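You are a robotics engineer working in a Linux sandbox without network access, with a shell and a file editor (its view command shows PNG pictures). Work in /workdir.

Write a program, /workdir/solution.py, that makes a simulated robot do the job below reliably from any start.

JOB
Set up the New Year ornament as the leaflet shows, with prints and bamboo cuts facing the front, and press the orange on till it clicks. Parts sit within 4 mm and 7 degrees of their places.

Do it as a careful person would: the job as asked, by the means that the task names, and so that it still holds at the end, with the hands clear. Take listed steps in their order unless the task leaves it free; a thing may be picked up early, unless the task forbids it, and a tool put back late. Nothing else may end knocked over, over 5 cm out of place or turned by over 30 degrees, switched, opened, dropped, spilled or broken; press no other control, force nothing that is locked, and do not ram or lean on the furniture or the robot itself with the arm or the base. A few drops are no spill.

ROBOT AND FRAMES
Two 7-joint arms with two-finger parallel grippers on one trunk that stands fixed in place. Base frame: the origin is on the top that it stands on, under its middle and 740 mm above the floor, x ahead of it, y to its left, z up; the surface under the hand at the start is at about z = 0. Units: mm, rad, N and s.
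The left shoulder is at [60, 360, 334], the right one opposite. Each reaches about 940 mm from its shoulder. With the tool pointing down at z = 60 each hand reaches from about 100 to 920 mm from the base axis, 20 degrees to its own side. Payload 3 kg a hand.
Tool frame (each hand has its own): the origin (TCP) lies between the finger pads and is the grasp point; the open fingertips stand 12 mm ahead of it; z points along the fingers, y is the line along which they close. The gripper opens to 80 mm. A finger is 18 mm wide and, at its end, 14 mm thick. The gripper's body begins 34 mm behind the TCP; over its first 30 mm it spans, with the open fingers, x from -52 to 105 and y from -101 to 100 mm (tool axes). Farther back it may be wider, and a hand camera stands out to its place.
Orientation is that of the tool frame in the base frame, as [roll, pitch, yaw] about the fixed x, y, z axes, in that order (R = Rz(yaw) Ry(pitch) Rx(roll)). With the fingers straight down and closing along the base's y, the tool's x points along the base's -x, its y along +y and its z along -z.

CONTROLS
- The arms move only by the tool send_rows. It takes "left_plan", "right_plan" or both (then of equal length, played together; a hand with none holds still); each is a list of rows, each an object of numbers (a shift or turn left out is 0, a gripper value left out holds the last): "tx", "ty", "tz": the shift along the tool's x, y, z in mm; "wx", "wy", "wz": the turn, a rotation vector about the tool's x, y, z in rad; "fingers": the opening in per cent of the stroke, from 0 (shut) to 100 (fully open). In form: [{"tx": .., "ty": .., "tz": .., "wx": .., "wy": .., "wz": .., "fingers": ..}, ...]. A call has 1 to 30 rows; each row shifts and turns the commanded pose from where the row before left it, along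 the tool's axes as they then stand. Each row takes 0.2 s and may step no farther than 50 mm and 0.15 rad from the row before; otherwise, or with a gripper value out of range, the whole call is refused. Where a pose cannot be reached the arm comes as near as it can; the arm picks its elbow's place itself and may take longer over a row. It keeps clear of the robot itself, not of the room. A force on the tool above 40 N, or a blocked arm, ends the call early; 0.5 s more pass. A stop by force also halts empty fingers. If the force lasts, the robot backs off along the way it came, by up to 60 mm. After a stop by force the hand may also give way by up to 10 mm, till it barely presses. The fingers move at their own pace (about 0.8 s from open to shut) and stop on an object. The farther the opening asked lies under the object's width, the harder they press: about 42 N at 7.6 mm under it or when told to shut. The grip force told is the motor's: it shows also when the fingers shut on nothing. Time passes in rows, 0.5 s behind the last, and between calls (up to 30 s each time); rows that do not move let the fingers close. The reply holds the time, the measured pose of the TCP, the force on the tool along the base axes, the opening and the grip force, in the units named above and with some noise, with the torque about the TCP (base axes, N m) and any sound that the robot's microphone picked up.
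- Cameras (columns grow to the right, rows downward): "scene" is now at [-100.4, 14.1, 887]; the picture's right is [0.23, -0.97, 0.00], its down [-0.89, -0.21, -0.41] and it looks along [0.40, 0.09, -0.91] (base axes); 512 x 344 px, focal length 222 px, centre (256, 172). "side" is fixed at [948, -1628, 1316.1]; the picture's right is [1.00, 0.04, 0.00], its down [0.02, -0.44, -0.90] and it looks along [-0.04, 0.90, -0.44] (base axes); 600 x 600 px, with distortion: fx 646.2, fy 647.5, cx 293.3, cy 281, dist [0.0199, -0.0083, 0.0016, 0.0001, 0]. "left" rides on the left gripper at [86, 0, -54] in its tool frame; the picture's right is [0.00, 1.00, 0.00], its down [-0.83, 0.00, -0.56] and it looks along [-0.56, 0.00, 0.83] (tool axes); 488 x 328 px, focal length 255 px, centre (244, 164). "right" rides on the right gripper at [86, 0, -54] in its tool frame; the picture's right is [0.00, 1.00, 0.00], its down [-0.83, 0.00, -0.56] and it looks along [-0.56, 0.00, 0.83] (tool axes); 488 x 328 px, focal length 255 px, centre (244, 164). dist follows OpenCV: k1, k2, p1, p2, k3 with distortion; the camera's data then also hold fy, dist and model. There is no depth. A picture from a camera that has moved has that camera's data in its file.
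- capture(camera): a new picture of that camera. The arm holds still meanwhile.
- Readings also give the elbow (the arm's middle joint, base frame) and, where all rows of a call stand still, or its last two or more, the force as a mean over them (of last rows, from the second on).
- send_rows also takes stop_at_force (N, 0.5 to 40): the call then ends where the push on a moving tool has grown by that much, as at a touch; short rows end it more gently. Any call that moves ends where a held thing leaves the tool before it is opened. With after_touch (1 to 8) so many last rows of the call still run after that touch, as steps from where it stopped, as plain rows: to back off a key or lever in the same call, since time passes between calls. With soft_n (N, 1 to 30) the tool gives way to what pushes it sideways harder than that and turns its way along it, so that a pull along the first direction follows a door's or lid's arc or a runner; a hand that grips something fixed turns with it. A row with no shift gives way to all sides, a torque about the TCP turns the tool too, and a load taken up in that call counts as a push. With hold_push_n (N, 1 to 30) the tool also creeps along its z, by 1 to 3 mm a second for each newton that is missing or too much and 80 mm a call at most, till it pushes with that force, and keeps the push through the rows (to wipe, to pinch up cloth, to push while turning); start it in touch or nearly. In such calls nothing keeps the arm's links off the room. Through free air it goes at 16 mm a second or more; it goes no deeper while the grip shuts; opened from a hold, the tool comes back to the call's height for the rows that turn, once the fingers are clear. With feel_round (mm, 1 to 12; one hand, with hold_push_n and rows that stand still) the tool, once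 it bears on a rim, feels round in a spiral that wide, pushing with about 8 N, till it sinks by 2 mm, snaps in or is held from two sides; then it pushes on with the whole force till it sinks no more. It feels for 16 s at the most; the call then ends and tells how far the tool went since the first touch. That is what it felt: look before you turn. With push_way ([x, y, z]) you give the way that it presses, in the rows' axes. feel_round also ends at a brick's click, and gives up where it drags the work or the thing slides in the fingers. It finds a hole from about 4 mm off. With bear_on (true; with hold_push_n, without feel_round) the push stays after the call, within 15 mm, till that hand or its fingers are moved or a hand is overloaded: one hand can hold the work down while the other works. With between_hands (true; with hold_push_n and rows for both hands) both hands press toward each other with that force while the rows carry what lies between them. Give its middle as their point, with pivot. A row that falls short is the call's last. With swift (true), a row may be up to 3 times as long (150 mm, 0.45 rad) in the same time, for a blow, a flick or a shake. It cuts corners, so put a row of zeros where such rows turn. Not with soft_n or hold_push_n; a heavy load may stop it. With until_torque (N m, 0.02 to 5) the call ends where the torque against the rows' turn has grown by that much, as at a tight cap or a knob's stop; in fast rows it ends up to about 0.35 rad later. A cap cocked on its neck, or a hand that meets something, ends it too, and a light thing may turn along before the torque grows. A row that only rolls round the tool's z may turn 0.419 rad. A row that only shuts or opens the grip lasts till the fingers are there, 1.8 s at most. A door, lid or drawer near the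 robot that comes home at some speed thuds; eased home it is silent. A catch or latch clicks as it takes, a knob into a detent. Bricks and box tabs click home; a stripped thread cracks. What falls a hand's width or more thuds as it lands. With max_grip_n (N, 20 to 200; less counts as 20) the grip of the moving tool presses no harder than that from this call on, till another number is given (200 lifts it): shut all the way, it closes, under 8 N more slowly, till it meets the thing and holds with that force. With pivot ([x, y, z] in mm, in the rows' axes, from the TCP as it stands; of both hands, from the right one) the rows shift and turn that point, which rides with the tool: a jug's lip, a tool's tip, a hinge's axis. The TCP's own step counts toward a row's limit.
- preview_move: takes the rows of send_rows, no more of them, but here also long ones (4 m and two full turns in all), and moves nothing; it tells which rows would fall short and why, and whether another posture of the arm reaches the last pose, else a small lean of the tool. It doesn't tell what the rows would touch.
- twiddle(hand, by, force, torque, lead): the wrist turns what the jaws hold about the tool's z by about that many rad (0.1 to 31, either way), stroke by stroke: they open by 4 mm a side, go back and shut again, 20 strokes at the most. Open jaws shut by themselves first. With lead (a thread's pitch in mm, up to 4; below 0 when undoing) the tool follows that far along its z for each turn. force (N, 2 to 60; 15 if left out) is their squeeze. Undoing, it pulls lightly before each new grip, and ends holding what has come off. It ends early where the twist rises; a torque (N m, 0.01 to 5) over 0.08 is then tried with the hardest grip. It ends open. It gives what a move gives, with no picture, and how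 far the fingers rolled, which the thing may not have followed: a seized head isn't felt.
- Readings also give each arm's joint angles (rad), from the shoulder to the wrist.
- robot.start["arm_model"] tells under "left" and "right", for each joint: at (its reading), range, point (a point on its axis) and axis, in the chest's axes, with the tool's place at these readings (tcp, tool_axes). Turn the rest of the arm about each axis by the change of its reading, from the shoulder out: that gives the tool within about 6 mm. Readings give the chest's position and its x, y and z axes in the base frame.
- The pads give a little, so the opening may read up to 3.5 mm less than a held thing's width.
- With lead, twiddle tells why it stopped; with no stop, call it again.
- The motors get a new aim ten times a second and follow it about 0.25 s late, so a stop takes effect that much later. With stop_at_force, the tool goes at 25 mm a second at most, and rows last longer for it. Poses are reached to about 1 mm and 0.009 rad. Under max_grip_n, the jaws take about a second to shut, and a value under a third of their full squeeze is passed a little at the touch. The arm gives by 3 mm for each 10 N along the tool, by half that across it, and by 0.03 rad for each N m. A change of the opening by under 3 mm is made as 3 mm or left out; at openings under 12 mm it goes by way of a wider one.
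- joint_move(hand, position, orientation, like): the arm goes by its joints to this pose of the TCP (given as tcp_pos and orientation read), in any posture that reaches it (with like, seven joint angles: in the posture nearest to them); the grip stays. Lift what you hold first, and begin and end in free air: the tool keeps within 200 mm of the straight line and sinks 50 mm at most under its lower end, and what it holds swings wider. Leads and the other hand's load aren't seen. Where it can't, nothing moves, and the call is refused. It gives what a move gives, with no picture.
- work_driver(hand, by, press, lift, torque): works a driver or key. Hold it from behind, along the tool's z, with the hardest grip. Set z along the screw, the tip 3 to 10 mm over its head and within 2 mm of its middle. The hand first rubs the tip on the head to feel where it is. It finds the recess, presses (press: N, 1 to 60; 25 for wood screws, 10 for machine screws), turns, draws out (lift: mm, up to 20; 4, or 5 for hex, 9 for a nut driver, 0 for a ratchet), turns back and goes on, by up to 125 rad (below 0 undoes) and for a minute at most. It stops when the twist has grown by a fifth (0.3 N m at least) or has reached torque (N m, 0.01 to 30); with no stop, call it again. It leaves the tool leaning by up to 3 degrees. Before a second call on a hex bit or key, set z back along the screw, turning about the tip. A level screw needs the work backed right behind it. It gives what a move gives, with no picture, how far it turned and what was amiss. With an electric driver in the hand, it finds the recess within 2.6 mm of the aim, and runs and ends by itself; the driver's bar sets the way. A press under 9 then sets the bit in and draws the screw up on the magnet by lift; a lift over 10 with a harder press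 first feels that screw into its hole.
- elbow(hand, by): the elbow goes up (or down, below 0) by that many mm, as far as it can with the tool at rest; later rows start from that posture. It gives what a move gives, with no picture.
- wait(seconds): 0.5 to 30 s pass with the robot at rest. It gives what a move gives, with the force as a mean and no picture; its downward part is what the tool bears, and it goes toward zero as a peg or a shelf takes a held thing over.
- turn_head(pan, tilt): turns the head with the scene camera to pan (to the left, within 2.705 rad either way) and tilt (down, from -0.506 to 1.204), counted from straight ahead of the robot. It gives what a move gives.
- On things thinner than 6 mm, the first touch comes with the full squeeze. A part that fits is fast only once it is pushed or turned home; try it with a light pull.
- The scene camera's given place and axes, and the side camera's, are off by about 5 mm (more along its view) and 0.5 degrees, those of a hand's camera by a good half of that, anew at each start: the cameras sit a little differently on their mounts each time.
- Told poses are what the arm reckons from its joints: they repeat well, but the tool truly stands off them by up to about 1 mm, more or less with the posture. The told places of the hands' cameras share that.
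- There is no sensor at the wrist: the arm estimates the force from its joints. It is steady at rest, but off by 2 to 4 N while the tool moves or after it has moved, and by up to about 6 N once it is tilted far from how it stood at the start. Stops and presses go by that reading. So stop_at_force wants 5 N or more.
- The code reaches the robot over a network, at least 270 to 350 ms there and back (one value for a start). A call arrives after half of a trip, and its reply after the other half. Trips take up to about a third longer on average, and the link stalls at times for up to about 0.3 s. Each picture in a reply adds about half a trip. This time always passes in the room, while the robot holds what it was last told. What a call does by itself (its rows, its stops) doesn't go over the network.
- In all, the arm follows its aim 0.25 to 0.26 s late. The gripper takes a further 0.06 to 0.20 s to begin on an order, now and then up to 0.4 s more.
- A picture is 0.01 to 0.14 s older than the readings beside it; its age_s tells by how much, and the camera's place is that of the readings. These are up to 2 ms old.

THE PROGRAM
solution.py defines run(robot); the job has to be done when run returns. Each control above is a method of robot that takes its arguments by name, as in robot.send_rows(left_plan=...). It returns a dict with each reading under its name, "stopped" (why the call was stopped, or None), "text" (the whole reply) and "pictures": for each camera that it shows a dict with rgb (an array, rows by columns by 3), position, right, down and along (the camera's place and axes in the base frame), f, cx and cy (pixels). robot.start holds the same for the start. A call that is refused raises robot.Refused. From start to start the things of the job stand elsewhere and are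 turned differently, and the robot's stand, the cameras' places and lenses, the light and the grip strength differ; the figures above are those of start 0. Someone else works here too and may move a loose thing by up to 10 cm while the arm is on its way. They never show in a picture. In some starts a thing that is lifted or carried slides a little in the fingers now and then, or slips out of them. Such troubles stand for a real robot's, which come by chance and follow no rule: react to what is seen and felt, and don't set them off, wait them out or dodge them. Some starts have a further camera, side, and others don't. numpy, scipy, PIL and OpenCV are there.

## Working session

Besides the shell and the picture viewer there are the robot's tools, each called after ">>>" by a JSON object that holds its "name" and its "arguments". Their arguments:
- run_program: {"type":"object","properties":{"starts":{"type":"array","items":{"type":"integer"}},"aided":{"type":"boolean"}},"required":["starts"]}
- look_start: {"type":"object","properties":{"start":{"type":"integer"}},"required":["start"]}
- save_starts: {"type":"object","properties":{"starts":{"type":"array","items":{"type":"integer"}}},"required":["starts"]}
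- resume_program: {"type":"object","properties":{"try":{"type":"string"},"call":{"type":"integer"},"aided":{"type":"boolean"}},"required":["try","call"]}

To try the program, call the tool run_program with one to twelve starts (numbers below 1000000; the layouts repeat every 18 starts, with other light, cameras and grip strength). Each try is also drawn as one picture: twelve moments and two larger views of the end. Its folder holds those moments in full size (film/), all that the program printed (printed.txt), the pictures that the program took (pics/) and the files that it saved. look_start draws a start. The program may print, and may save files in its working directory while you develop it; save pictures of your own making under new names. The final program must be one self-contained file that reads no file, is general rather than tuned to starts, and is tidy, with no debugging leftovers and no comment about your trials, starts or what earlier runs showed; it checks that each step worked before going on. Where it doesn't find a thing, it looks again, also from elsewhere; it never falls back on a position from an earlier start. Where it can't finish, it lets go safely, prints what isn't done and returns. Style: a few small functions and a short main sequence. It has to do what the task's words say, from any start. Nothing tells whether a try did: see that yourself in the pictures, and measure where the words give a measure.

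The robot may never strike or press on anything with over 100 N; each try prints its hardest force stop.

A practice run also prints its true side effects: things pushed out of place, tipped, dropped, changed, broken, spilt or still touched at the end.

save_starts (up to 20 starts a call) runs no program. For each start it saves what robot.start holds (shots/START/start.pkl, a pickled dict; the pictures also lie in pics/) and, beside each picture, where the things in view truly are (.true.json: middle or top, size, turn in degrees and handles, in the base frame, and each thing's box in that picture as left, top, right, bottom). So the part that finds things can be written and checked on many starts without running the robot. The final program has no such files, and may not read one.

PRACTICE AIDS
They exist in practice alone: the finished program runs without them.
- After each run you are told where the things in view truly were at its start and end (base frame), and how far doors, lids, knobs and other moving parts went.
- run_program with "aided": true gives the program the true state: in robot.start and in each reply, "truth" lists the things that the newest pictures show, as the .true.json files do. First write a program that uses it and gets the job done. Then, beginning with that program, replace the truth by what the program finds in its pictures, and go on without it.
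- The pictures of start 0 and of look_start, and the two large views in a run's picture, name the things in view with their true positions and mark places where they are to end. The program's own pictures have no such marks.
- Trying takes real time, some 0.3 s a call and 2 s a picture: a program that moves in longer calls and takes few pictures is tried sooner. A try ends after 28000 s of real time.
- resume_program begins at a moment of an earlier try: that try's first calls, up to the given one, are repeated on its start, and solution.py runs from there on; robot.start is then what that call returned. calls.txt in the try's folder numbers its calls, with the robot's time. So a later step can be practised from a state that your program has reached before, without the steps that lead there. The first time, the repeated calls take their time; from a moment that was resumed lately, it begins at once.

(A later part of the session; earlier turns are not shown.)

```bash
cd /workdir && cat src/j_main.py; cat mkres.py; cat t167.py; cat cases.py
```

```text
# ---------------------------------------------------------------- the job

PATIENCE = 1500  # s for one step


def leaflet_steps(things):
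    """The seats, in the order of the leaflet."""
    def the(kind, number=0):
        return [thing for thing in things if thing.kind is kind][number]
    board = the(BOARD)
    return [Seat(the(FOOT), board, flat(0, 0, 14), 7), Seat(the(SCREEN), board, flat(0, 70, 14), 18),
            Seat(the(TRAY), the(FOOT), flat(0, 0, 36.7), 7.5),
            Seat(the(LARGE), the(TRAY), flat(0, -5, 11), 11), Seat(the(FAN), the(TRAY), flat(0, 38, 11), 18),
            Seat(the(SMALL), the(LARGE), flat(0, 0, 25.7), 8),
            Seat(the(FRUIT), the(SMALL), flat(0, 0, 21.2), 8),
            Seat(the(TUB), board, flat(-100, 18, 14), 8), Seat(the(TUB, 1), board, flat(100, 18, 14), 8),
            Seat(the(BAMBOO), the(TUB), flat(0, 0, 5), 29), Seat(the(BAMBOO, 1), the(TUB, 1), flat(0, 0, 5), 29),
            Seat(the(BARREL), board, flat(80, -50, 14), 8), Seat(the(PLAQUE), board, flat(-80, -52, 14), 12)]


def loose_parts(cell):
    """The parts that stand on the bare table."""
    return [thing for thing in cell.things if not thing.parent and thing.kind not in (BOARD, HOLDER, LEAFLET)]


def slot_seat(cell, thing):
    return Seat(thing, cell.holder, SLOTS[thing.kind], 20)


def lay_down(cell, arm):
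    """Sets the held part on a free spot, as upright as the hand can. What cannot stand goes back in its slot."""
    thing, spots = arm.load, free_spots(cell)
    if thing.kind in SHEETS:
        return put(cell, arm, slot_seat(cell, thing))
    pitch, drop = grid(range(-60, 61, 5), (0, 9, 18)).T
    rests = flat(z=drop) @ thing.kind.resting(spin(Y, pitch * DEG) @ (DOWN @ thing.T)[:3, :3])
    tilt = np.arccos(np.clip(rests[:, 2, 2], -1, 1)) / DEG
    for rest, poses in itertools.product(rests[np.argsort(tilt + drop * 20 / (20 + tilt))], spots):
        costs = [ways_to_place(cell, arm, T[None]).cost.min() + DICE.uniform(0, 2) for T in poses @ rest]
        if min(costs) < np.inf:
            return set_down(cell, arm, poses[np.argmin(costs)] @ rest)
    raise NoWay(f'there is no free spot for the {thing.name}')


def persist(cell, step, *arguments, tries=14):
    """Does a step. After a mishap the hands rise, lost things are looked for, and it is tried in another way."""
    deadline = cell.clock + PATIENCE
    for attempt in range(tries):
        try:
            for arm in cell.arms:
                arm.whim = DICE.normal(0, min(attempt, 3) / 4, 7) * [0.3, 1, 0.3, 1, 1, 1, 1]
                if attempt:
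                    cell.rise(arm)
            for thing in cell.things:
                if thing.lost:
                    find_again(cell, thing)
            return step(cell, *arguments)
        except Trouble as trouble:
            LOG('TROUBLE %s' % trouble, cell, None, None)
            if attempt == tries - 1 or cell.clock > deadline:
                raise
            print(f'Trying again, as {trouble}.')


def move(cell, pick, seat):
    take(cell, pick)
    put(cell, pick.arm, seat)


def set_aside(cell, thing):
    """Stands a loose part on a free spot. Where the hands have no room, it is pushed out, or what is near it goes."""
    if (pick := Pick(cell, thing)).cost < np.inf:
        take(cell, pick)
        lay_down(cell, pick.arm)
    elif ways := list(shoves(cell, thing)):
        shove(cell, thing, *min(ways, key=FIRST)[1:])
    elif shift := next(shifts_away(cell, thing), None):
        slide_board(cell, *shift)
    else:
        clear_around(cell, thing.world(), thing)


def restand(cell, thing, pick):
    """Stands a part where it can be taken in a way that also suits its seat."""
    spot = stopover(cell, thing, pick.taking, pick.leaving)
    LOG('aside to %s' % spot[:2, 3], cell, thing, [])
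    pick = Pick(cell, thing, spot)
    take(cell, pick)
    set_down(cell, pick.arm, spot)


def clear_around(cell, T, thing):
    """Sets aside the loose part that stands nearest to a pose, save this one."""
    near = [part for part in loose_parts(cell) if part is not thing and apart(part.T, T)[0] < 220]
    for part in sorted(near, key=lambda part: apart(part.T, T)[0] * DICE.uniform(0.8, 1.2)):
        if Pick(cell, part).cost < np.inf:
            return set_aside(cell, part)
    thing.lost = not thing.parent
    raise NoWay(f'no hand has room for the {thing.name}')


def choose(cell, seat):
    """The best pick for a seat. Of two parts that are alike, the handier becomes the seat's."""
    thing = seat.thing
    parts = [thing] if thing.parent else [part for part in loose_parts(cell) if part.kind is thing.kind]
    for part in parts:
        if part.kind in (BAMBOO, BARREL, PLAQUE) and not part.parent:
            study(cell, part)
    pick = min([Pick(cell, part, seat.goal()) for part in parts], key=lambda p: (p.cost, p.taking.cost.min()))
    thing.T, pick.thing.T, pick.thing = pick.thing.T, thing.T, thing
    return pick


def set_up(cell, seat):
    """Brings a part to its seat. Where no one grasp will do well, it or a neighbour is first stood elsewhere."""
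    thing = seat.thing
    if thing.parent is seat.base and seat.taken():
        return seat.accept()
    for arm in cell.arms:
        if arm.load is thing and arm.firm() and seat.tries < 2:
            seat.tries += 1
            return put(cell, arm, seat)
        if arm.load:
            lay_down(cell, arm)
    seat.tries = 0
    for turn in range(1, 11):
        detour = np.inf if thing.kind in SLOTS else 14 * turn
        if down := [part for part in loose_parts(cell) if not part.standing() and part.kind not in SHEETS]:
            set_aside(cell, down[0])
        elif (pick := choose(cell, seat)).cost < pick.taking.cost.min() + pick.leaving.cost.min() + detour:
            return move(cell, pick, seat)
        elif pick.leaving.cost.min() == np.inf:
            clear_around(cell, seat.goal(), thing)
        elif pick.taking.cost.min() == np.inf or thing.parent is cell.holder:
            clear_around(cell, thing.world(), thing)
        elif thing.kind in SHEETS:
            move(cell, Pick(cell, thing, slot_seat(cell, thing).goal()), slot_seat(cell, thing))
        else:
            restand(cell, thing, pick)
    raise NoWay(f'no hand has room for the {thing.name}')


def fewest_ways(cell, T):
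    """How many ways the hands would have to set the most awkward part, were the board at this pose."""
    trial, fewest = copy.copy(cell), np.inf
    trial.things = [Thing(thing.kind, T if thing is cell.board else thing.world()) for thing in cell.things]
    seats = leaflet_steps(trial.things)
    for seat in seats:
        seat.thing.attach(seat.base, seat.goal())
    while seats and fewest:
        seat = seats.pop()
        trial.things.remove(seat.thing)
        fewest = min(fewest, np.isfinite(ways_to_leave(trial, seat.thing, seat.goal(), [0]).cost).sum())
    return fewest


def board_shifts(cell):
    """Poses to which the board can be slid, the nearest first, each with the loose parts that are in the way."""
    board, share, options = cell.board, np.linspace(0, 1, 8), []
    rim = balls(4, np.linspace(BOARD_CORNERS, np.roll(BOARD_CORNERS, 1, 0), 16).reshape(-1, 3))
    for distance, heading, turn in grid((25, 44, 80, 110, 140), range(0, 360, 30), (0, -12, 12, -25, 25)):
        way = flat(*np.outer(spin(Z, heading * DEG) @ X * distance, share)) @ board.T @ flat(yaw=share * turn * DEG)
        swept = carried(way, rim)
        met = [thing for thing in cell.things if board not in thing.chain() and nears(swept, thing.blocks())]
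        if set(met) <= set(loose_parts(cell)) and not nears(swept, cell.body) and on_table(cell.table, swept[-1]).all():
            options.append((distance + abs(turn) / 2 + 20 * len(met), way[-1], met))
    return [option[1:] for option in sorted(options, key=lambda option: option[0])]


def nears(swept, blocks):
    """Whether moving balls come too near to the blocks, and nearer than they were at first."""
    room = clearance(swept, blocks, -np.inf)
    return room.min() < min(8, room[0])


def shifts_away(cell, thing):
    """Picks and poses for sliding the board, with all that is on it, away from a part that lies close by."""
    board, spot = cell.board, balls(0, [thing.centre()])
    blocks = [b for part in cell.things if board in part.chain() for b in part.blocks()]
    room = clearance(spot, blocks, -np.inf, 100)
    for T, met in board_shifts(cell)[:100] if room < 60 and spot[0, 2] < 28 else ():
        if not met and clearance(carried(board.T @ inv(T), spot), blocks, -np.inf, 100) > room + 30:
            if (pick := Pick(cell, board, T)).cost < np.inf and fewest_ways(cell, T) > 2:
                yield pick, T


def slide_board(cell, pick, T):
    """Slides the board by its boss or, where the foot is on that, by the plaque's slot."""
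    arm, board = pick.arm, cell.board
    seize(cell, pick, 60)
    board.lost = True
    cell.slide(arm, T @ inv(board.T) @ arm.aim, step=6, stop_at_force=25)
    LOG('shift from %s %.0f to %s %.0f force %s' % (board.T[:2, 3], yaw_of(board.T) / DEG, T[:2, 3], yaw_of(T) / DEG, arm.force), cell, None, None)
    board.T = T
    cell.grip(arm, pick.opening)
    cell.rise(arm)
    find_again(cell, board)


def make_room(cell):
    """Where the board stands so that the hands could hardly fill it, slides it by as little as will do."""
    most, shift = fewest_ways(cell, cell.board.T), None
    for T, met in board_shifts(cell) if most < 3 else ():
        if most < 5 and (ways := fewest_ways(cell, T)) > most and (pick := Pick(cell, cell.board, T)).cost < np.inf:
            most, shift, in_way = ways, (pick, T), met
    if shift and in_way:
        set_aside(cell, in_way[0])
        make_room(cell)
    elif shift:
        slide_board(cell, *shift)


def withdraw(cell):
    """Empties the hands and parks them."""
    for arm in cell.arms:
        cell.rise(arm)
    for arm in cell.arms:
        if arm.load:
            lay_down(cell, arm)
    for arm in cell.arms:
        cell.make_way(arm)


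def run(robot):
    cell, to_do = Cell(robot), None
    try:
        persist(cell, survey, tries=3)
        to_do = leaflet_steps(cell.things)
        persist(cell, make_room, tries=5)
        while to_do:
            persist(cell, set_up, to_do[0])
            to_do.pop(0)
    except Trouble as trouble:
        print(f'Not done, as {trouble}:', ', '.join(seat.thing.name for seat in to_do) if to_do else 'all parts')
    for thing in cell.things:
        thing.lost = False
    try:
        persist(cell, withdraw, tries=4)
    except Trouble as trouble:
        print(f'The hands are not parked, as {trouble}.')
"""writes dev_resume2.py: states for resuming tries of a final build with a part in the hand"""
from lib import *
def state(run,done,side,grasp_pic,moved=()):
    pics=sorted((int(f.split('/')[-1].split('_')[0]),f) for f in glob.glob(run+'/pics/*.json') if '/000_' not in f)
    caps=[int(l.split()[0]) for l in open(run+'/calls.txt') if 'capture' in l]
    print(run,[(p[0],c) for p,c in zip(pics,caps) if 0<=p[0]-grasp_pic<20])
    n=int(run.split('start')[1]); start=pickle.load(open(f'shots/{n}/start.pkl','rb')); cell=Cell(Fake(start)); shots=[]; M0=cell.arms[0].mount.T.copy()
    def tool_of(f):
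        c=json.load(open(f)); return frame(Rotation.from_matrix(np.transpose([c[k] for k in('right','down','along')])).as_matrix(),c['position'])@inv(M0 if 0 else MS['right' in f]),c
    MS=[a.mount.T.copy() for a in cell.arms]
    for _,f in pics[:16]:
        tool,c=tool_of(f); arm=cell.arms['right' in f]; arm.stance=Node(tool)
        sp=np.vstack([carried(tool,HAND_BODY),finger_balls(tool,80.),cell.other(arm).rough_balls(PARKED),balls(60,[[0,0,20],[0,0,90]])]+[balls(80,np.linspace(a.points[0]*[1,1,0],a.points[0],5)) for a in cell.arms])
        c['rgb']=cv2.imread(f[:-4]+'png')[...,::-1].copy(); shots.append(Shot(arm,c,sp,cell.table))
    learn_table(cell,shots[:8])
    for s in shots[8:]: s.balance(); s.table=cell.table
    things=true_things(LAY[n%18]); board=[t for t in things if t.kind is BOARD][0]
    pads, close = Thing(PADS, flat(z=5000)), [copy.copy(shot) for shot in shots[:8]]
    for s in close: s.stance=pads
    loose={board:leeway(4,2,.05,.02),**{a.mount:leeway(4,.5) for a in cell.arms}}
    fit(shots,[board],things,loose,(8,6,4,3,2)); loose|={s.stance:leeway(.5,.07) for s in shots}
    fit(shots+close,[board,pads],things+[pads],loose,(7,5,3,2,1.5,1.5)); print(board.T[:3,3],[a.gain for a in cell.arms])
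    for a,b in moved: min(things,key=lambda t:norm(t.T[:2,3]-a)).T=b
    tool=tool_of(dict(pics)[grasp_pic])[0]; held=min(things,key=lambda t:norm(t.T[:2,3]-tool[:2,3]))
    if held.kind is TUB: things.remove(held); things.append(held)
    if held.kind is BAMBOO: things.remove(held); things.insert(0,held)
    T=inv(tool)@held.T
    return dict(things=[(t.name,t.T.tolist()) for t in things],cams={a.side:(a.mount.T.tolist(),a.gain.tolist()) for a in cell.arms},table=cell.table.tolist(),model=start['arm_model'],done=done,side=side,held=T.tolist())
A=B=state('runs/043_start201',9,'left',583,[((419,36),flat(387,47,0,2*DEG))])
open('dev_resume2.py','w').write('_STATES='+repr((A,B))+'''
_steps=leaflet_steps
def survey(cell):
    global leaflet_steps
    K={k.name:k for k in (BOARD,HOLDER,LEAFLET,FOOT,SCREEN,TRAY,LARGE,FAN,SMALL,FRUIT,TUB,BAMBOO,BARREL,PLAQUE)}
    things=cell.things=[Thing(K[a],np.array(b)) for a,b in _STATE['things']]
    cell.board,cell.holder,cell.leaflet=[[t for t in things if t.kind is k][0] for k in(BOARD,HOLDER,LEAFLET)]; cell.floor=FREE_AIR; cell.table=np.array(_STATE['table'])
    for a in cell.arms: a.mount.T,a.gain=np.array(_STATE['cams'][a.side][0]),np.float32(_STATE['cams'][a.side][1])
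    for t in things:
        if t.kind in SLOTS: t.attach(cell.holder)
    seats=_steps(things); n=_STATE['done']
    for s in seats[:n]: s.thing.attach(s.base,s.goal())
    arm=cell.arms[_STATE['side']=='right']; t=seats[n].thing; t.T,t.parent,arm.load,arm.span=np.array(_STATE['held']),arm.slip,t,t.kind.holds[0][1]
    print('room',cell.robot_room(arm.rough_balls(arm.q),cell.other(arm).rough_balls(cell.other(arm).q)),arm.q,arm.tool[:3,3])
    print(cell.robot.preview_move(**{arm.side+'_plan':[dict(zip(('tx','ty','tz'),(arm.tool[2,:3]*30).tolist()))]})['text'][:400])
    cell.rise(arm); print('risen',arm.tool[:3,3])
    leaflet_steps=lambda things:seats[n:n+1]
def make_room(cell): pass
_run1=run
def run(robot):
    global _STATE
    _STATE=_STATES[robot.start['clock']>900]
    pics={s:robot.capture(camera=s)['pictures'][s] for s in ('left','right')}
    robot.start=dict(robot.wait(seconds=.5),pictures=pics,arm_model=_STATE['model']); _run1(robot)
''')
from cases import *
for c in CASES:
    cell,t=case(*c); t0=time.time(); p=Pick(cell,t); print(c[0],'pick',p.cost,p.taking.lead,np.isfinite(p.taking.cost).sum(),'%.0f s'%(time.time()-t0)); t0=time.time()
    if p.cost==np.inf:
        s=next(shifts_away(cell,t),None); print(' shift',s and (s[1][:2,3],yaw_of(s[1])/DEG,s[0].cost,s[0].width,s[0].hold[2,2]),'%.0f s'%(time.time()-t0))
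        if s: cell.board.T=s[1]; p=Pick(cell,t); print(' then',p.cost,p.taking.lead,np.isfinite(p.taking.cost).sum())
from lib import *
def case(n,done,board,at,axes,z=0):
    cell=Cell(Fake(pickle.load(open(f'shots/{n}/start.pkl','rb')))); things=cell.things=true_things(LAY[n%18]); cell.floor=FREE_AIR
    cell.board,cell.holder,cell.leaflet=[[t for t in things if t.kind is k][0] for k in(BOARD,HOLDER,LEAFLET)]
    for t in things:
        if t.kind in SLOTS: t.attach(cell.holder)
    if board is not None: cell.board.T=board
    seats=leaflet_steps(things)
    for s in seats[:done]: s.thing.attach(s.base,s.goal())
    t=seats[done].thing; t.T=flat(*at,z)@t.kind.resting(axes)
    for a in cell.arms: a.q=PARKED.copy(); a.tool=a.aim=a.forward(a.q)[0]
    return cell,t
CASES=[(202,6,None,(689,402),spin(Y,-100*DEG)),(216,11,flat(259,85,0,109*DEG),(671,2),spin(Z,162*DEG)@spin(Y,90*DEG),3),(218,6,None,(514,38),spin(Y,178*DEG))]
```

```bash
cd /workdir && sed -n 60,199p src/c_parts.py; cat t166.py; cat t34.py | head -80
```

```text
def greeting():
    """The two signs on the plaque."""
    half = np.array([(5.6, 16.4), (5.6, 22.3), (8, 21), (9.3, 23), (6, 26.2),
                     (9, 26.5), (9, 29), (7.6, 29.3), (8, 34.8)])
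    strokes = [np.vstack([half, half[::-1] * [-1, 1]]), [(-5, 55.8), (-3.6, 57.5), (-7.4, 60.9), (-8.9, 59.2)],
               rect(6, 6.5) + [2.5, 54], rect(8.5, 1.25) + [0.5, 43.45], rect(1.3, 5.05) + [-5.5, 49.75]]
    gaps = [rect(1.3, 4) + [0.4, 54.7], rect(0.95, 4.15) + [5.05, 53.75]]
    return [decal(line, 2.6, INK, UPRIGHT) for line in strokes] + [decal(line, 2.7, BIRCH, UPRIGHT) for line in gaps]


def sketch(x, y, size, board, screen=None):
    """One of the leaflet's drawings of the board, perhaps with the screen on it."""
    corners = np.array([[-39, -3], [23, -17], [40, 3], [-24, 17], [-16, 10], [32, 2], [32, 35], [-16, 44]])
    lower, upper = np.split(corners * size + [x, y], 2)
    return [decal(lower, 0.1, board, LEAN)] + ([decal(upper, 0.2, screen, LEAN)] if screen else [])


def hold_on_poles(heading):
    across = spin(Z, heading * DEG)[:, 1]
    offsets = np.array(POLES) @ across
    middle = 56 * Z + across * (offsets.max() + offsets.min()) / 2
    return middle, np.ptp(offsets) + 10.4, [heading], (heading % 60 > 0) / 2


BOARD = Kind('board', [
    slab(rect(137.8, 81.8), -1, 13, BLACK), slab(octagon(22.8, 5), 14, 21, BLACK), *clips(70, 14, 31, BRASS, GOLD),
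    *[tube(circle(r + 2), circle(r), 14, 22, BRASS, GOLD, BRASS, flat(x, y)) for x, y, r in RINGS],
    tube(rect(16.5, 6), rect(14.4, 3.9), 14, 26, BRASS, GOLD, BRASS, flat(-80, -52)),
    *[slab(rect(2.5, 6.4), 14, 26.5, BRASS, GOLD, flat(x, 70)) for x in (-103.5, 103.5)]],
    [block(138, 82, 0, 14), block(23, 23, 0, 21), block(106, 7, 0, 32, flat(0, 70)),
     block(17, 6, 0, 27, flat(-80, -52)), *[drum(r + 2, 0, 22, flat(x, y)) for x, y, r in RINGS]],
    [((0, 0, 27.5), 45.6, ACROSS + ALONG, 0), ((-80, -52, 29), 12, ACROSS, 60), ((-80, -52, 29), 33, ALONG, 60)])
HOLDER = Kind('holder', [
    slab(rect(130, 45), 0, 8, BEECH, (175, 148, 109)), *clips(30, 8, 28, BEECH, BEECH),
    tube(rect(9.5, 5.5), rect(7.3, 3.4), 8, 26, BEECH, BEECH, DIM_WOOD, flat(-50, -30)),
    tube(rect(16.5, 6), rect(14.4, 3.9), 8, 22, BEECH, BEECH, DIM_WOOD, flat(60, -30))],
    [block(130, 45, 0, 8), block(70, 7, 0, 28, flat(0, 30)), block(10, 6, 0, 26, flat(-50, -30)),
     block(17, 6, 0, 22, flat(60, -30))])
LEAFLET = Kind('leaflet', [
    slab(rect(210, 148.5) + [0, 151.5], -1.5, 0, PAPER, at=LEAN), *sketch(-149, 220, 1.08, BLACK),
    *sketch(-50, 207, 0.83, GREY, OCHRE), *sketch(149, 207, 0.85, GREY, KHAKI), *sketch(-27, 37, 1.29, BLACK, OCHRE),
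    *sketch(49, 120, 1, GREY, KHAKI), *sketch(150, 120, 1, GREY, KHAKI), *sketch(-152, 32, 1, GREY, KHAKI),
    *[decal(rect(a, b) + [x, y], 0.1, colour, LEAN) for x, y, a, b, colour in (
        (126, 49.5, 57, 34.5, BLACK), (-144, 130, 42, 31, KHAKI), (-43, 126, 43, 27, KHAKI), (60, 228, 38, 21, KHAKI),
        (48, 197, 46, 9, GREY))], decal(octagon(21, 7) + [126, 49], 0.2, KHAKI, LEAN)],
    [block(215, 152, -11, 6, LEAN @ flat(0, 150)), block(132, 152, -60, 6, LEAN @ flat(0, 150)),
     block(132, 60, 0, 170, flat(0, 45)), block(211, 97, 0, 3)], yaws=range(-135, -40, 10))
EASEL = Kind('easel', [
    slab(rect(210, 95), 0, 3, CARD),
    *[slab(np.array([[-90, 3], [87, 3], [20, 205]]), x - 2, x + 2, CARD, at=flat(yaw=np.pi / 2) @ UPRIGHT)
      for x in (-126, 126)]], [])
FOOT = Kind('foot', [
    tube(octagon(27, 7.6), octagon(24.5, 6.2), 0, 44, WOOD, WOOD, DIM_WOOD), slab(octagon(24.5, 6.2), 0, 0.2, SHADE),
    *[slab(circle(7, 16) + [0, 22], 26, 27.1, SHADE, at=flat(yaw=k * np.pi / 2) @ UPRIGHT) for k in range(4)]],
    [block(27, 27, 0, 44, corner=8)], [((0, 0, 30), 54, ACROSS + ALONG, 0)], period=90)
SCREEN = Kind('screen', [
    slab(rect(99.9, 1.9), 0, 124.9, SEPIA, INK), decal(rect(97.7, 60) + [0, 62.4], 2, GILT, UPRIGHT),
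    decal(circle(12.2, 16) + [64.3, 102.2], 2.1, RED, UPRIGHT)],
    [block(100, 2, 0, 125)], [((-32, 0, 106), 4, [0], 0), ((32, 0, 106), 4, [180], 0), ((0, 0, 106), 4, ACROSS, 3)])
TRAY = Kind('tray', [
    loft((octagon(0, 0), 0, WOOD), (octagon(22.8, 5), 0, DIM_WOOD), (octagon(22.8, 5), 7.3, DIM_WOOD),
         (octagon(26, 6), 7.3, WOOD), (octagon(50, 16), 7.3, WOOD), (octagon(50, 16), 25, WOOD),
         (octagon(47, 14.2), 25, DIM_WOOD), (octagon(47, 14.2), 11, BEECH), (octagon(0, 0), 11, BEECH)),
    lathe((45, 11.2, RED), (38, 11.2, WHITE), (0, 11.2, WHITE), n=4),
    slab(circle(6, 16), 11, 21.5, WOOD, at=flat(0, -5)),
    tube(rect(9.5, 5.5), rect(7.35, 3.45), 11, 29, (135, 50, 45), RED, (110, 35, 35), flat(0, 38))],
    [block(50, 50, 8, 25, corner=22, wall=3), block(50, 50, 8, 11, corner=22), drum(6, 0, 21.5, flat(0, -5)),
     block(9.5, 5.5, 11, 29, flat(0, 38)), block(22.8, 22.8, 0, 8, corner=8)],
    [((0, -5, 25.5), 12, ALL_ROUND, 0.5), ((0, -48.5, 25.5), 3, ACROSS, 0), ((-48.5, 0, 25.5), 3, ALONG, 0),
     ((48.5, 0, 25.5), 3, ALONG, 0), ((0, 0, -2), 45.6, ACROSS + ALONG, 10)])
LARGE = Kind('large mochi', [
    turned(WHITE, (7.7, 22, 26.9, 29, 28, 26.9, 23.6, 17.9, 10, 5, 5, 4, 0),
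           (0, 0, 1.8, 6.5, 14.4, 18.7, 22.6, 25.2, 25.7, 25.7, 32.2, 33.8, 33.8))],
    [drum(29, 0, 26), drum(5, 0, 34)], [((0, 0, 20), 58, ALL_ROUND, 0)], period=0)
FAN = Kind('fan', [
    slab(np.vstack([[0, 40], arc(56, 58 * DEG) + [0, 50]]), -1.6, 1.6, RED, at=UPRIGHT), slab(rect(5.9, 2), 0, 50, INK),
    slab(circle(11, 16) + [0, 89], 1, 1.7, GILT, at=UPRIGHT)],
    [block(6, 2, 0, 60), block(30, 1.5, 55, 106), block(48, 1.5, 68, 96)],
    [((0, 0, 88), 3, ACROSS, 0), ((0, 0, 37), 12, ALONG, 10)])
SMALL = Kind('small mochi', [
    turned(WHITE, (6.7, 17.6, 21.1, 22.9, 22.1, 21.1, 18.5, 14.2, 8, 3.5, 3.5, 2.5, 0),
           (0, 0, 1.8, 5.5, 12.2, 15.6, 18.7, 20.9, 21.2, 21.2, 27.6, 29, 29))],
    [drum(23, 0, 22), drum(4, 0, 29)], [((0, 0, 17), 46, ALL_ROUND, 0)], period=0)
FRUIT = Kind('orange', [
    turned(ORANGE, (4.7, 7.6, 11.2, 14.1, 15.5, 14.7, 12.6, 9, 3.6, 0),
           (0, 0, 2.5, 6.1, 11, 15.9, 19.6, 22.7, 24.4, 24.5))],
    [drum(15, 0, 25)], [((0, 0, 16.5), 30, ALL_ROUND, 0)], period=0)
FRUIT.shape.colours[FRUIT.shape.faces[..., 2].min(1) > 24] = LEAF  # without edges, as it may point any way
TUB = Kind('tub', [
    lathe((0, 0, STRAW), (16.9, 0, STRAW), (17.2, 12.1, ROPE), (17.2, 15.5, STRAW), (17.2, 25.1, ROPE),
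          (17.2, 28.5, STRAW), (17.1, 33.8, STRAW), (13.7, 33.8, ROPE), (12.8, 5, (46, 37, 23)), (0, 5, ROPE))],
    [drum(17, 0, 34)], [((0, 0, 30), 34, ALL_ROUND, 0)], period=0)
BAMBOO = Kind('bamboo', [slab(circle(11.5), 0, 28, PINE), *[pole(*p) for p in POLES]],
              [drum(11.5, 0, 36), *[drum(5.2, 0, z + 8, flat(x, y)) for x, y, z in POLES]],
              [hold_on_poles(heading) for heading in ALL_ROUND])
BARREL = Kind('barrel', [
    lathe((0, 0, CREAM), (14.8, 0, CREAM), (15.9, 10, BROWN), (15.9, 11.8, CREAM), (16.2, 21, CREAM),
          (15.5, 32.7, BROWN), (15.5, 34.7, CREAM), (15, 36, CREAM), (0, 36, CREAM)),
    label(16.4, 36 * DEG, 12.8, 32.2, RED), label(16.6, 21 * DEG, 17, 28.5, BLUSH)],
    [drum(16, 0, 36)], [((0, 0, 30), 32, ALL_ROUND, 0)])
PLAQUE = Kind('plaque', [slab(rect(12.9, 2.5), 0, 66, BIRCH, WOOD), *greeting()],
              [block(13, 2.5, 0, 66)], [((0, 0, 52), 26, ALONG, 0), ((0, 0, 52), 5, ACROSS, 0)])
PADS = Kind('open pads', [slab(rect(9, 4.5), -5.5, 9.1, PAD, at=flat(y=y)) for y in (-44.5, 44.5)], [])
SLOTS = {SCREEN: flat(0, 30, 8), FAN: flat(-50, -30, 8), PLAQUE: flat(60, -30, 8)}
SHEETS = SCREEN, FAN  # they cannot stand by themselves


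class Node:
    """A pose within a parent's; a fit to pictures may adjust it."""

    def __init__(self, T=np.eye(4), parent=None):
        self.T, self.parent = T, parent

    def chain(self):
        return (self.parent.chain() if self.parent else []) + [self]

    def world(self):
        return self.parent.world() @ self.T if self.parent else self.T

    def attach(self, parent, T=None):
        """Hands it to another parent, at the given pose in the base frame or where it is."""
        T = self.world() if T is None else T
        self.parent, self.T = parent, inv(parent.world()) @ T if parent else T


class Thing(Node):
    def __init__(self, kind, T=np.eye(4), parent=None):
        super().__init__(T, parent)
        self.kind, self.shape, self.name, self.lost = kind, kind.shape, kind.name, False

    def blocks(self):
        return [(self.world() @ T, *rest) for T, *rest in self.kind.blocks]

    def centre(self):
        return apply(self.world(), self.shape.middle)

    def standing(self):
        """Whether it is in its place or upright on the table."""
        return bool(self.parent) or self.T[2, 2] > np.cos(4 * DEG) and self.T[2, 3] < 4
from cases import *
for c in CASES:
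    cell,t=case(*c); t0=time.time(); p=Pick(cell,t); print(c[0],'pick',p.cost,'%.0f s'%(time.time()-t0)); t0=time.time(); print(' shoves',len(list(shoves(cell,t))),'%.0f s'%(time.time()-t0))
    holds,widths,*_=grasps(t.kind,True); tools=t.T@holds; tilt=np.arccos(np.clip(-tools[:,2,2],-1,1))/DEG; k=tilt<80; tools,widths,tilt=tools[k],widths[k],tilt[k]
    B=cell.blocks()+MAST; room=np.minimum(clearance(carried(tools,HAND_BODY),B),clearance(finger_balls(tools,widths+9),B))
    print(' final poses free',(room>.8).sum(),'best',np.sort(room)[-3:],'tilts',np.unique(tilt[room>.8].round()))
    # any orientation round the middle
    h,pi,back=grid(range(0,360,10),range(-40,80,5),(0,4,8)).T; tools=flat(*t.centre(),h*DEG)@frame(spin(Y,pi*DEG),0*Z)@DOWN@flat(z=-back)
    room=np.minimum(clearance(carried(tools,HAND_BODY),B),clearance(finger_balls(tools,0*h+44),B)); k=room>.8
    print(' any',k.sum(),[(int(a),int(b),int(c),round(r)) for a,b,c,r in zip(h[k],pi[k],back[k],room[k])][::max(1,k.sum()//14)])
    for lead in (0,50,100):
        if k.any(): w=Approaches(cell,cell.arms,tools[k]@flat(z=-lead),0*h[k]+35,SPARE_TO_TAKE,B,0,8); print('  lead',lead,np.isfinite(w.cost).sum(1),(hand_room(tools[k]@flat(z=-lead),0*h[k]+35,SPARE_TO_TAKE,B)[1]>.8).sum())
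"""a mock robot that follows orders exactly, with vision replaced by the truth: tests the logic and the planner"""
from lib import *
import traceback
LAY=pickle.load(open('layouts.pkl','rb'))
class Mock:
    class Refused(Exception): pass
    def __init__(s,start):
        s.start=start; s.r={k:v for k,v in start.items()}; s.r['stopped']=None; s.n=0
    def tool(s,side): return frame(Rotation.from_euler('xyz',s.r[side+'_orientation']).as_matrix(),s.r[side+'_tcp_pos'])
    def set(s,side,T,q):
        s.r[side+'_orientation']=Rotation.from_matrix(T[:3,:3]).as_euler('xyz'); s.r[side+'_tcp_pos']=T[:3,3]; s.r[side+'_joint angles']=q
    def wait(s,**k): return s.r
    def joint_move(s,hand,position,orientation,like):
        s.n+=1; s.set(hand,frame(Rotation.from_euler('xyz',orientation).as_matrix(),position),np.array(like)); return s.r
    def send_rows(s,**k):
        side='left' if 'left_plan' in k else 'right'; T=s.tool(side); arm=s.cell.arms[side=='right']; q=np.array(s.r[side+'_joint angles']); s.n+=1
        for row in k[side+'_plan']:
            if 'tx' in row:
                T=T@pose([row[a] for a in('tx','ty','tz')],[row[a] for a in('wx','wy','wz')]); Q=arm.postures(T); d=np.nan_to_num(norm(Q-q),nan=9)
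                if d.min()<1: q=Q[d.argmin()]
                elif not s.n==getattr(s,'told',0) and '-j' in sys.argv: s.told=s.n; print('   jump',side,T[:3,3])
            if 'fingers' in row: s.r[side+'_gripper_width']=row['fingers']*.8 or s.width
        s.r['heard']='snap' if 'hold_push_n' in k else ''
        s.set(side,T,q); return s.r
def LOG(what,cell,t,shots,seat=None):
    if any(w in what for w in('TROUBLE','aside','shift')) or VERBOSE and 'gripped' in what: print('  ',t and t.name,what,flush=True)
S.LOG=LOG; VERBOSE='-v' in sys.argv
class NoShot:
    def __init__(s,arm): s.arm=arm; s.T=arm.tool@arm.mount.T
    def camera(s): return s.T
S.Cell.shoot=lambda self,*arms:[NoShot(a) for a in arms]
S.find_again=lambda cell,thing,*a:setattr(thing,'lost',False); S.shifted=lambda *a:False; S.fit=lambda *a,**k:None; S.seen=S.measure=S.settle=lambda *a:1; S.support=lambda *a:(1,1); S.watch=lambda *a:[]
_seize=S.seize
def seize(cell,pick,force): cell.robot.width=pick.width; _seize(cell,pick,force)
S.seize=seize
_route=S.Cell.route
def route(self,arm,goal):
    t0=time.time()
    try: way=_route(self,arm,goal)
    except NoWay: way=None
    if '-r' in sys.argv and (way is None or len(way)>2):
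        r,self.robot=self.robot,None; pickle.dump((self,arm.side,goal,way is None),open('routes/%d_%d.pkl'%(n,r.n),'wb')); self.robot=r
    if way is None: raise NoWay('no clear way')
    return way
S.Cell.route=route
S.Kind.__reduce__=lambda k:(kind_named,(k.name,))
for n in [] if __name__!="__main__" else [int(a) for a in sys.argv[1:] if a[0]!='-']:
    robot=Mock(pickle.load(open(f'shots/{n}/start.pkl','rb'))); t0=time.time()
    def survey(cell):
        robot.cell=cell; cell.things=true_things(LAY[n%18]); cell.floor=FREE_AIR
        cell.board,cell.holder,cell.leaflet=[[t for t in cell.things if t.kind is k][0] for k in(BOARD,HOLDER,LEAFLET)]
        for t in cell.things:
            if t.kind in SLOTS: t.attach(cell.holder)
        for a in cell.arms: cell.hop(a,PARKED)
    S.survey=survey; print('layout',n,flush=True)
    try: S.run(robot)
    except Exception: traceback.print_exc()
    print('   %d moves, %.0f s'%(robot.n,time.time()-t0),flush=True)
```

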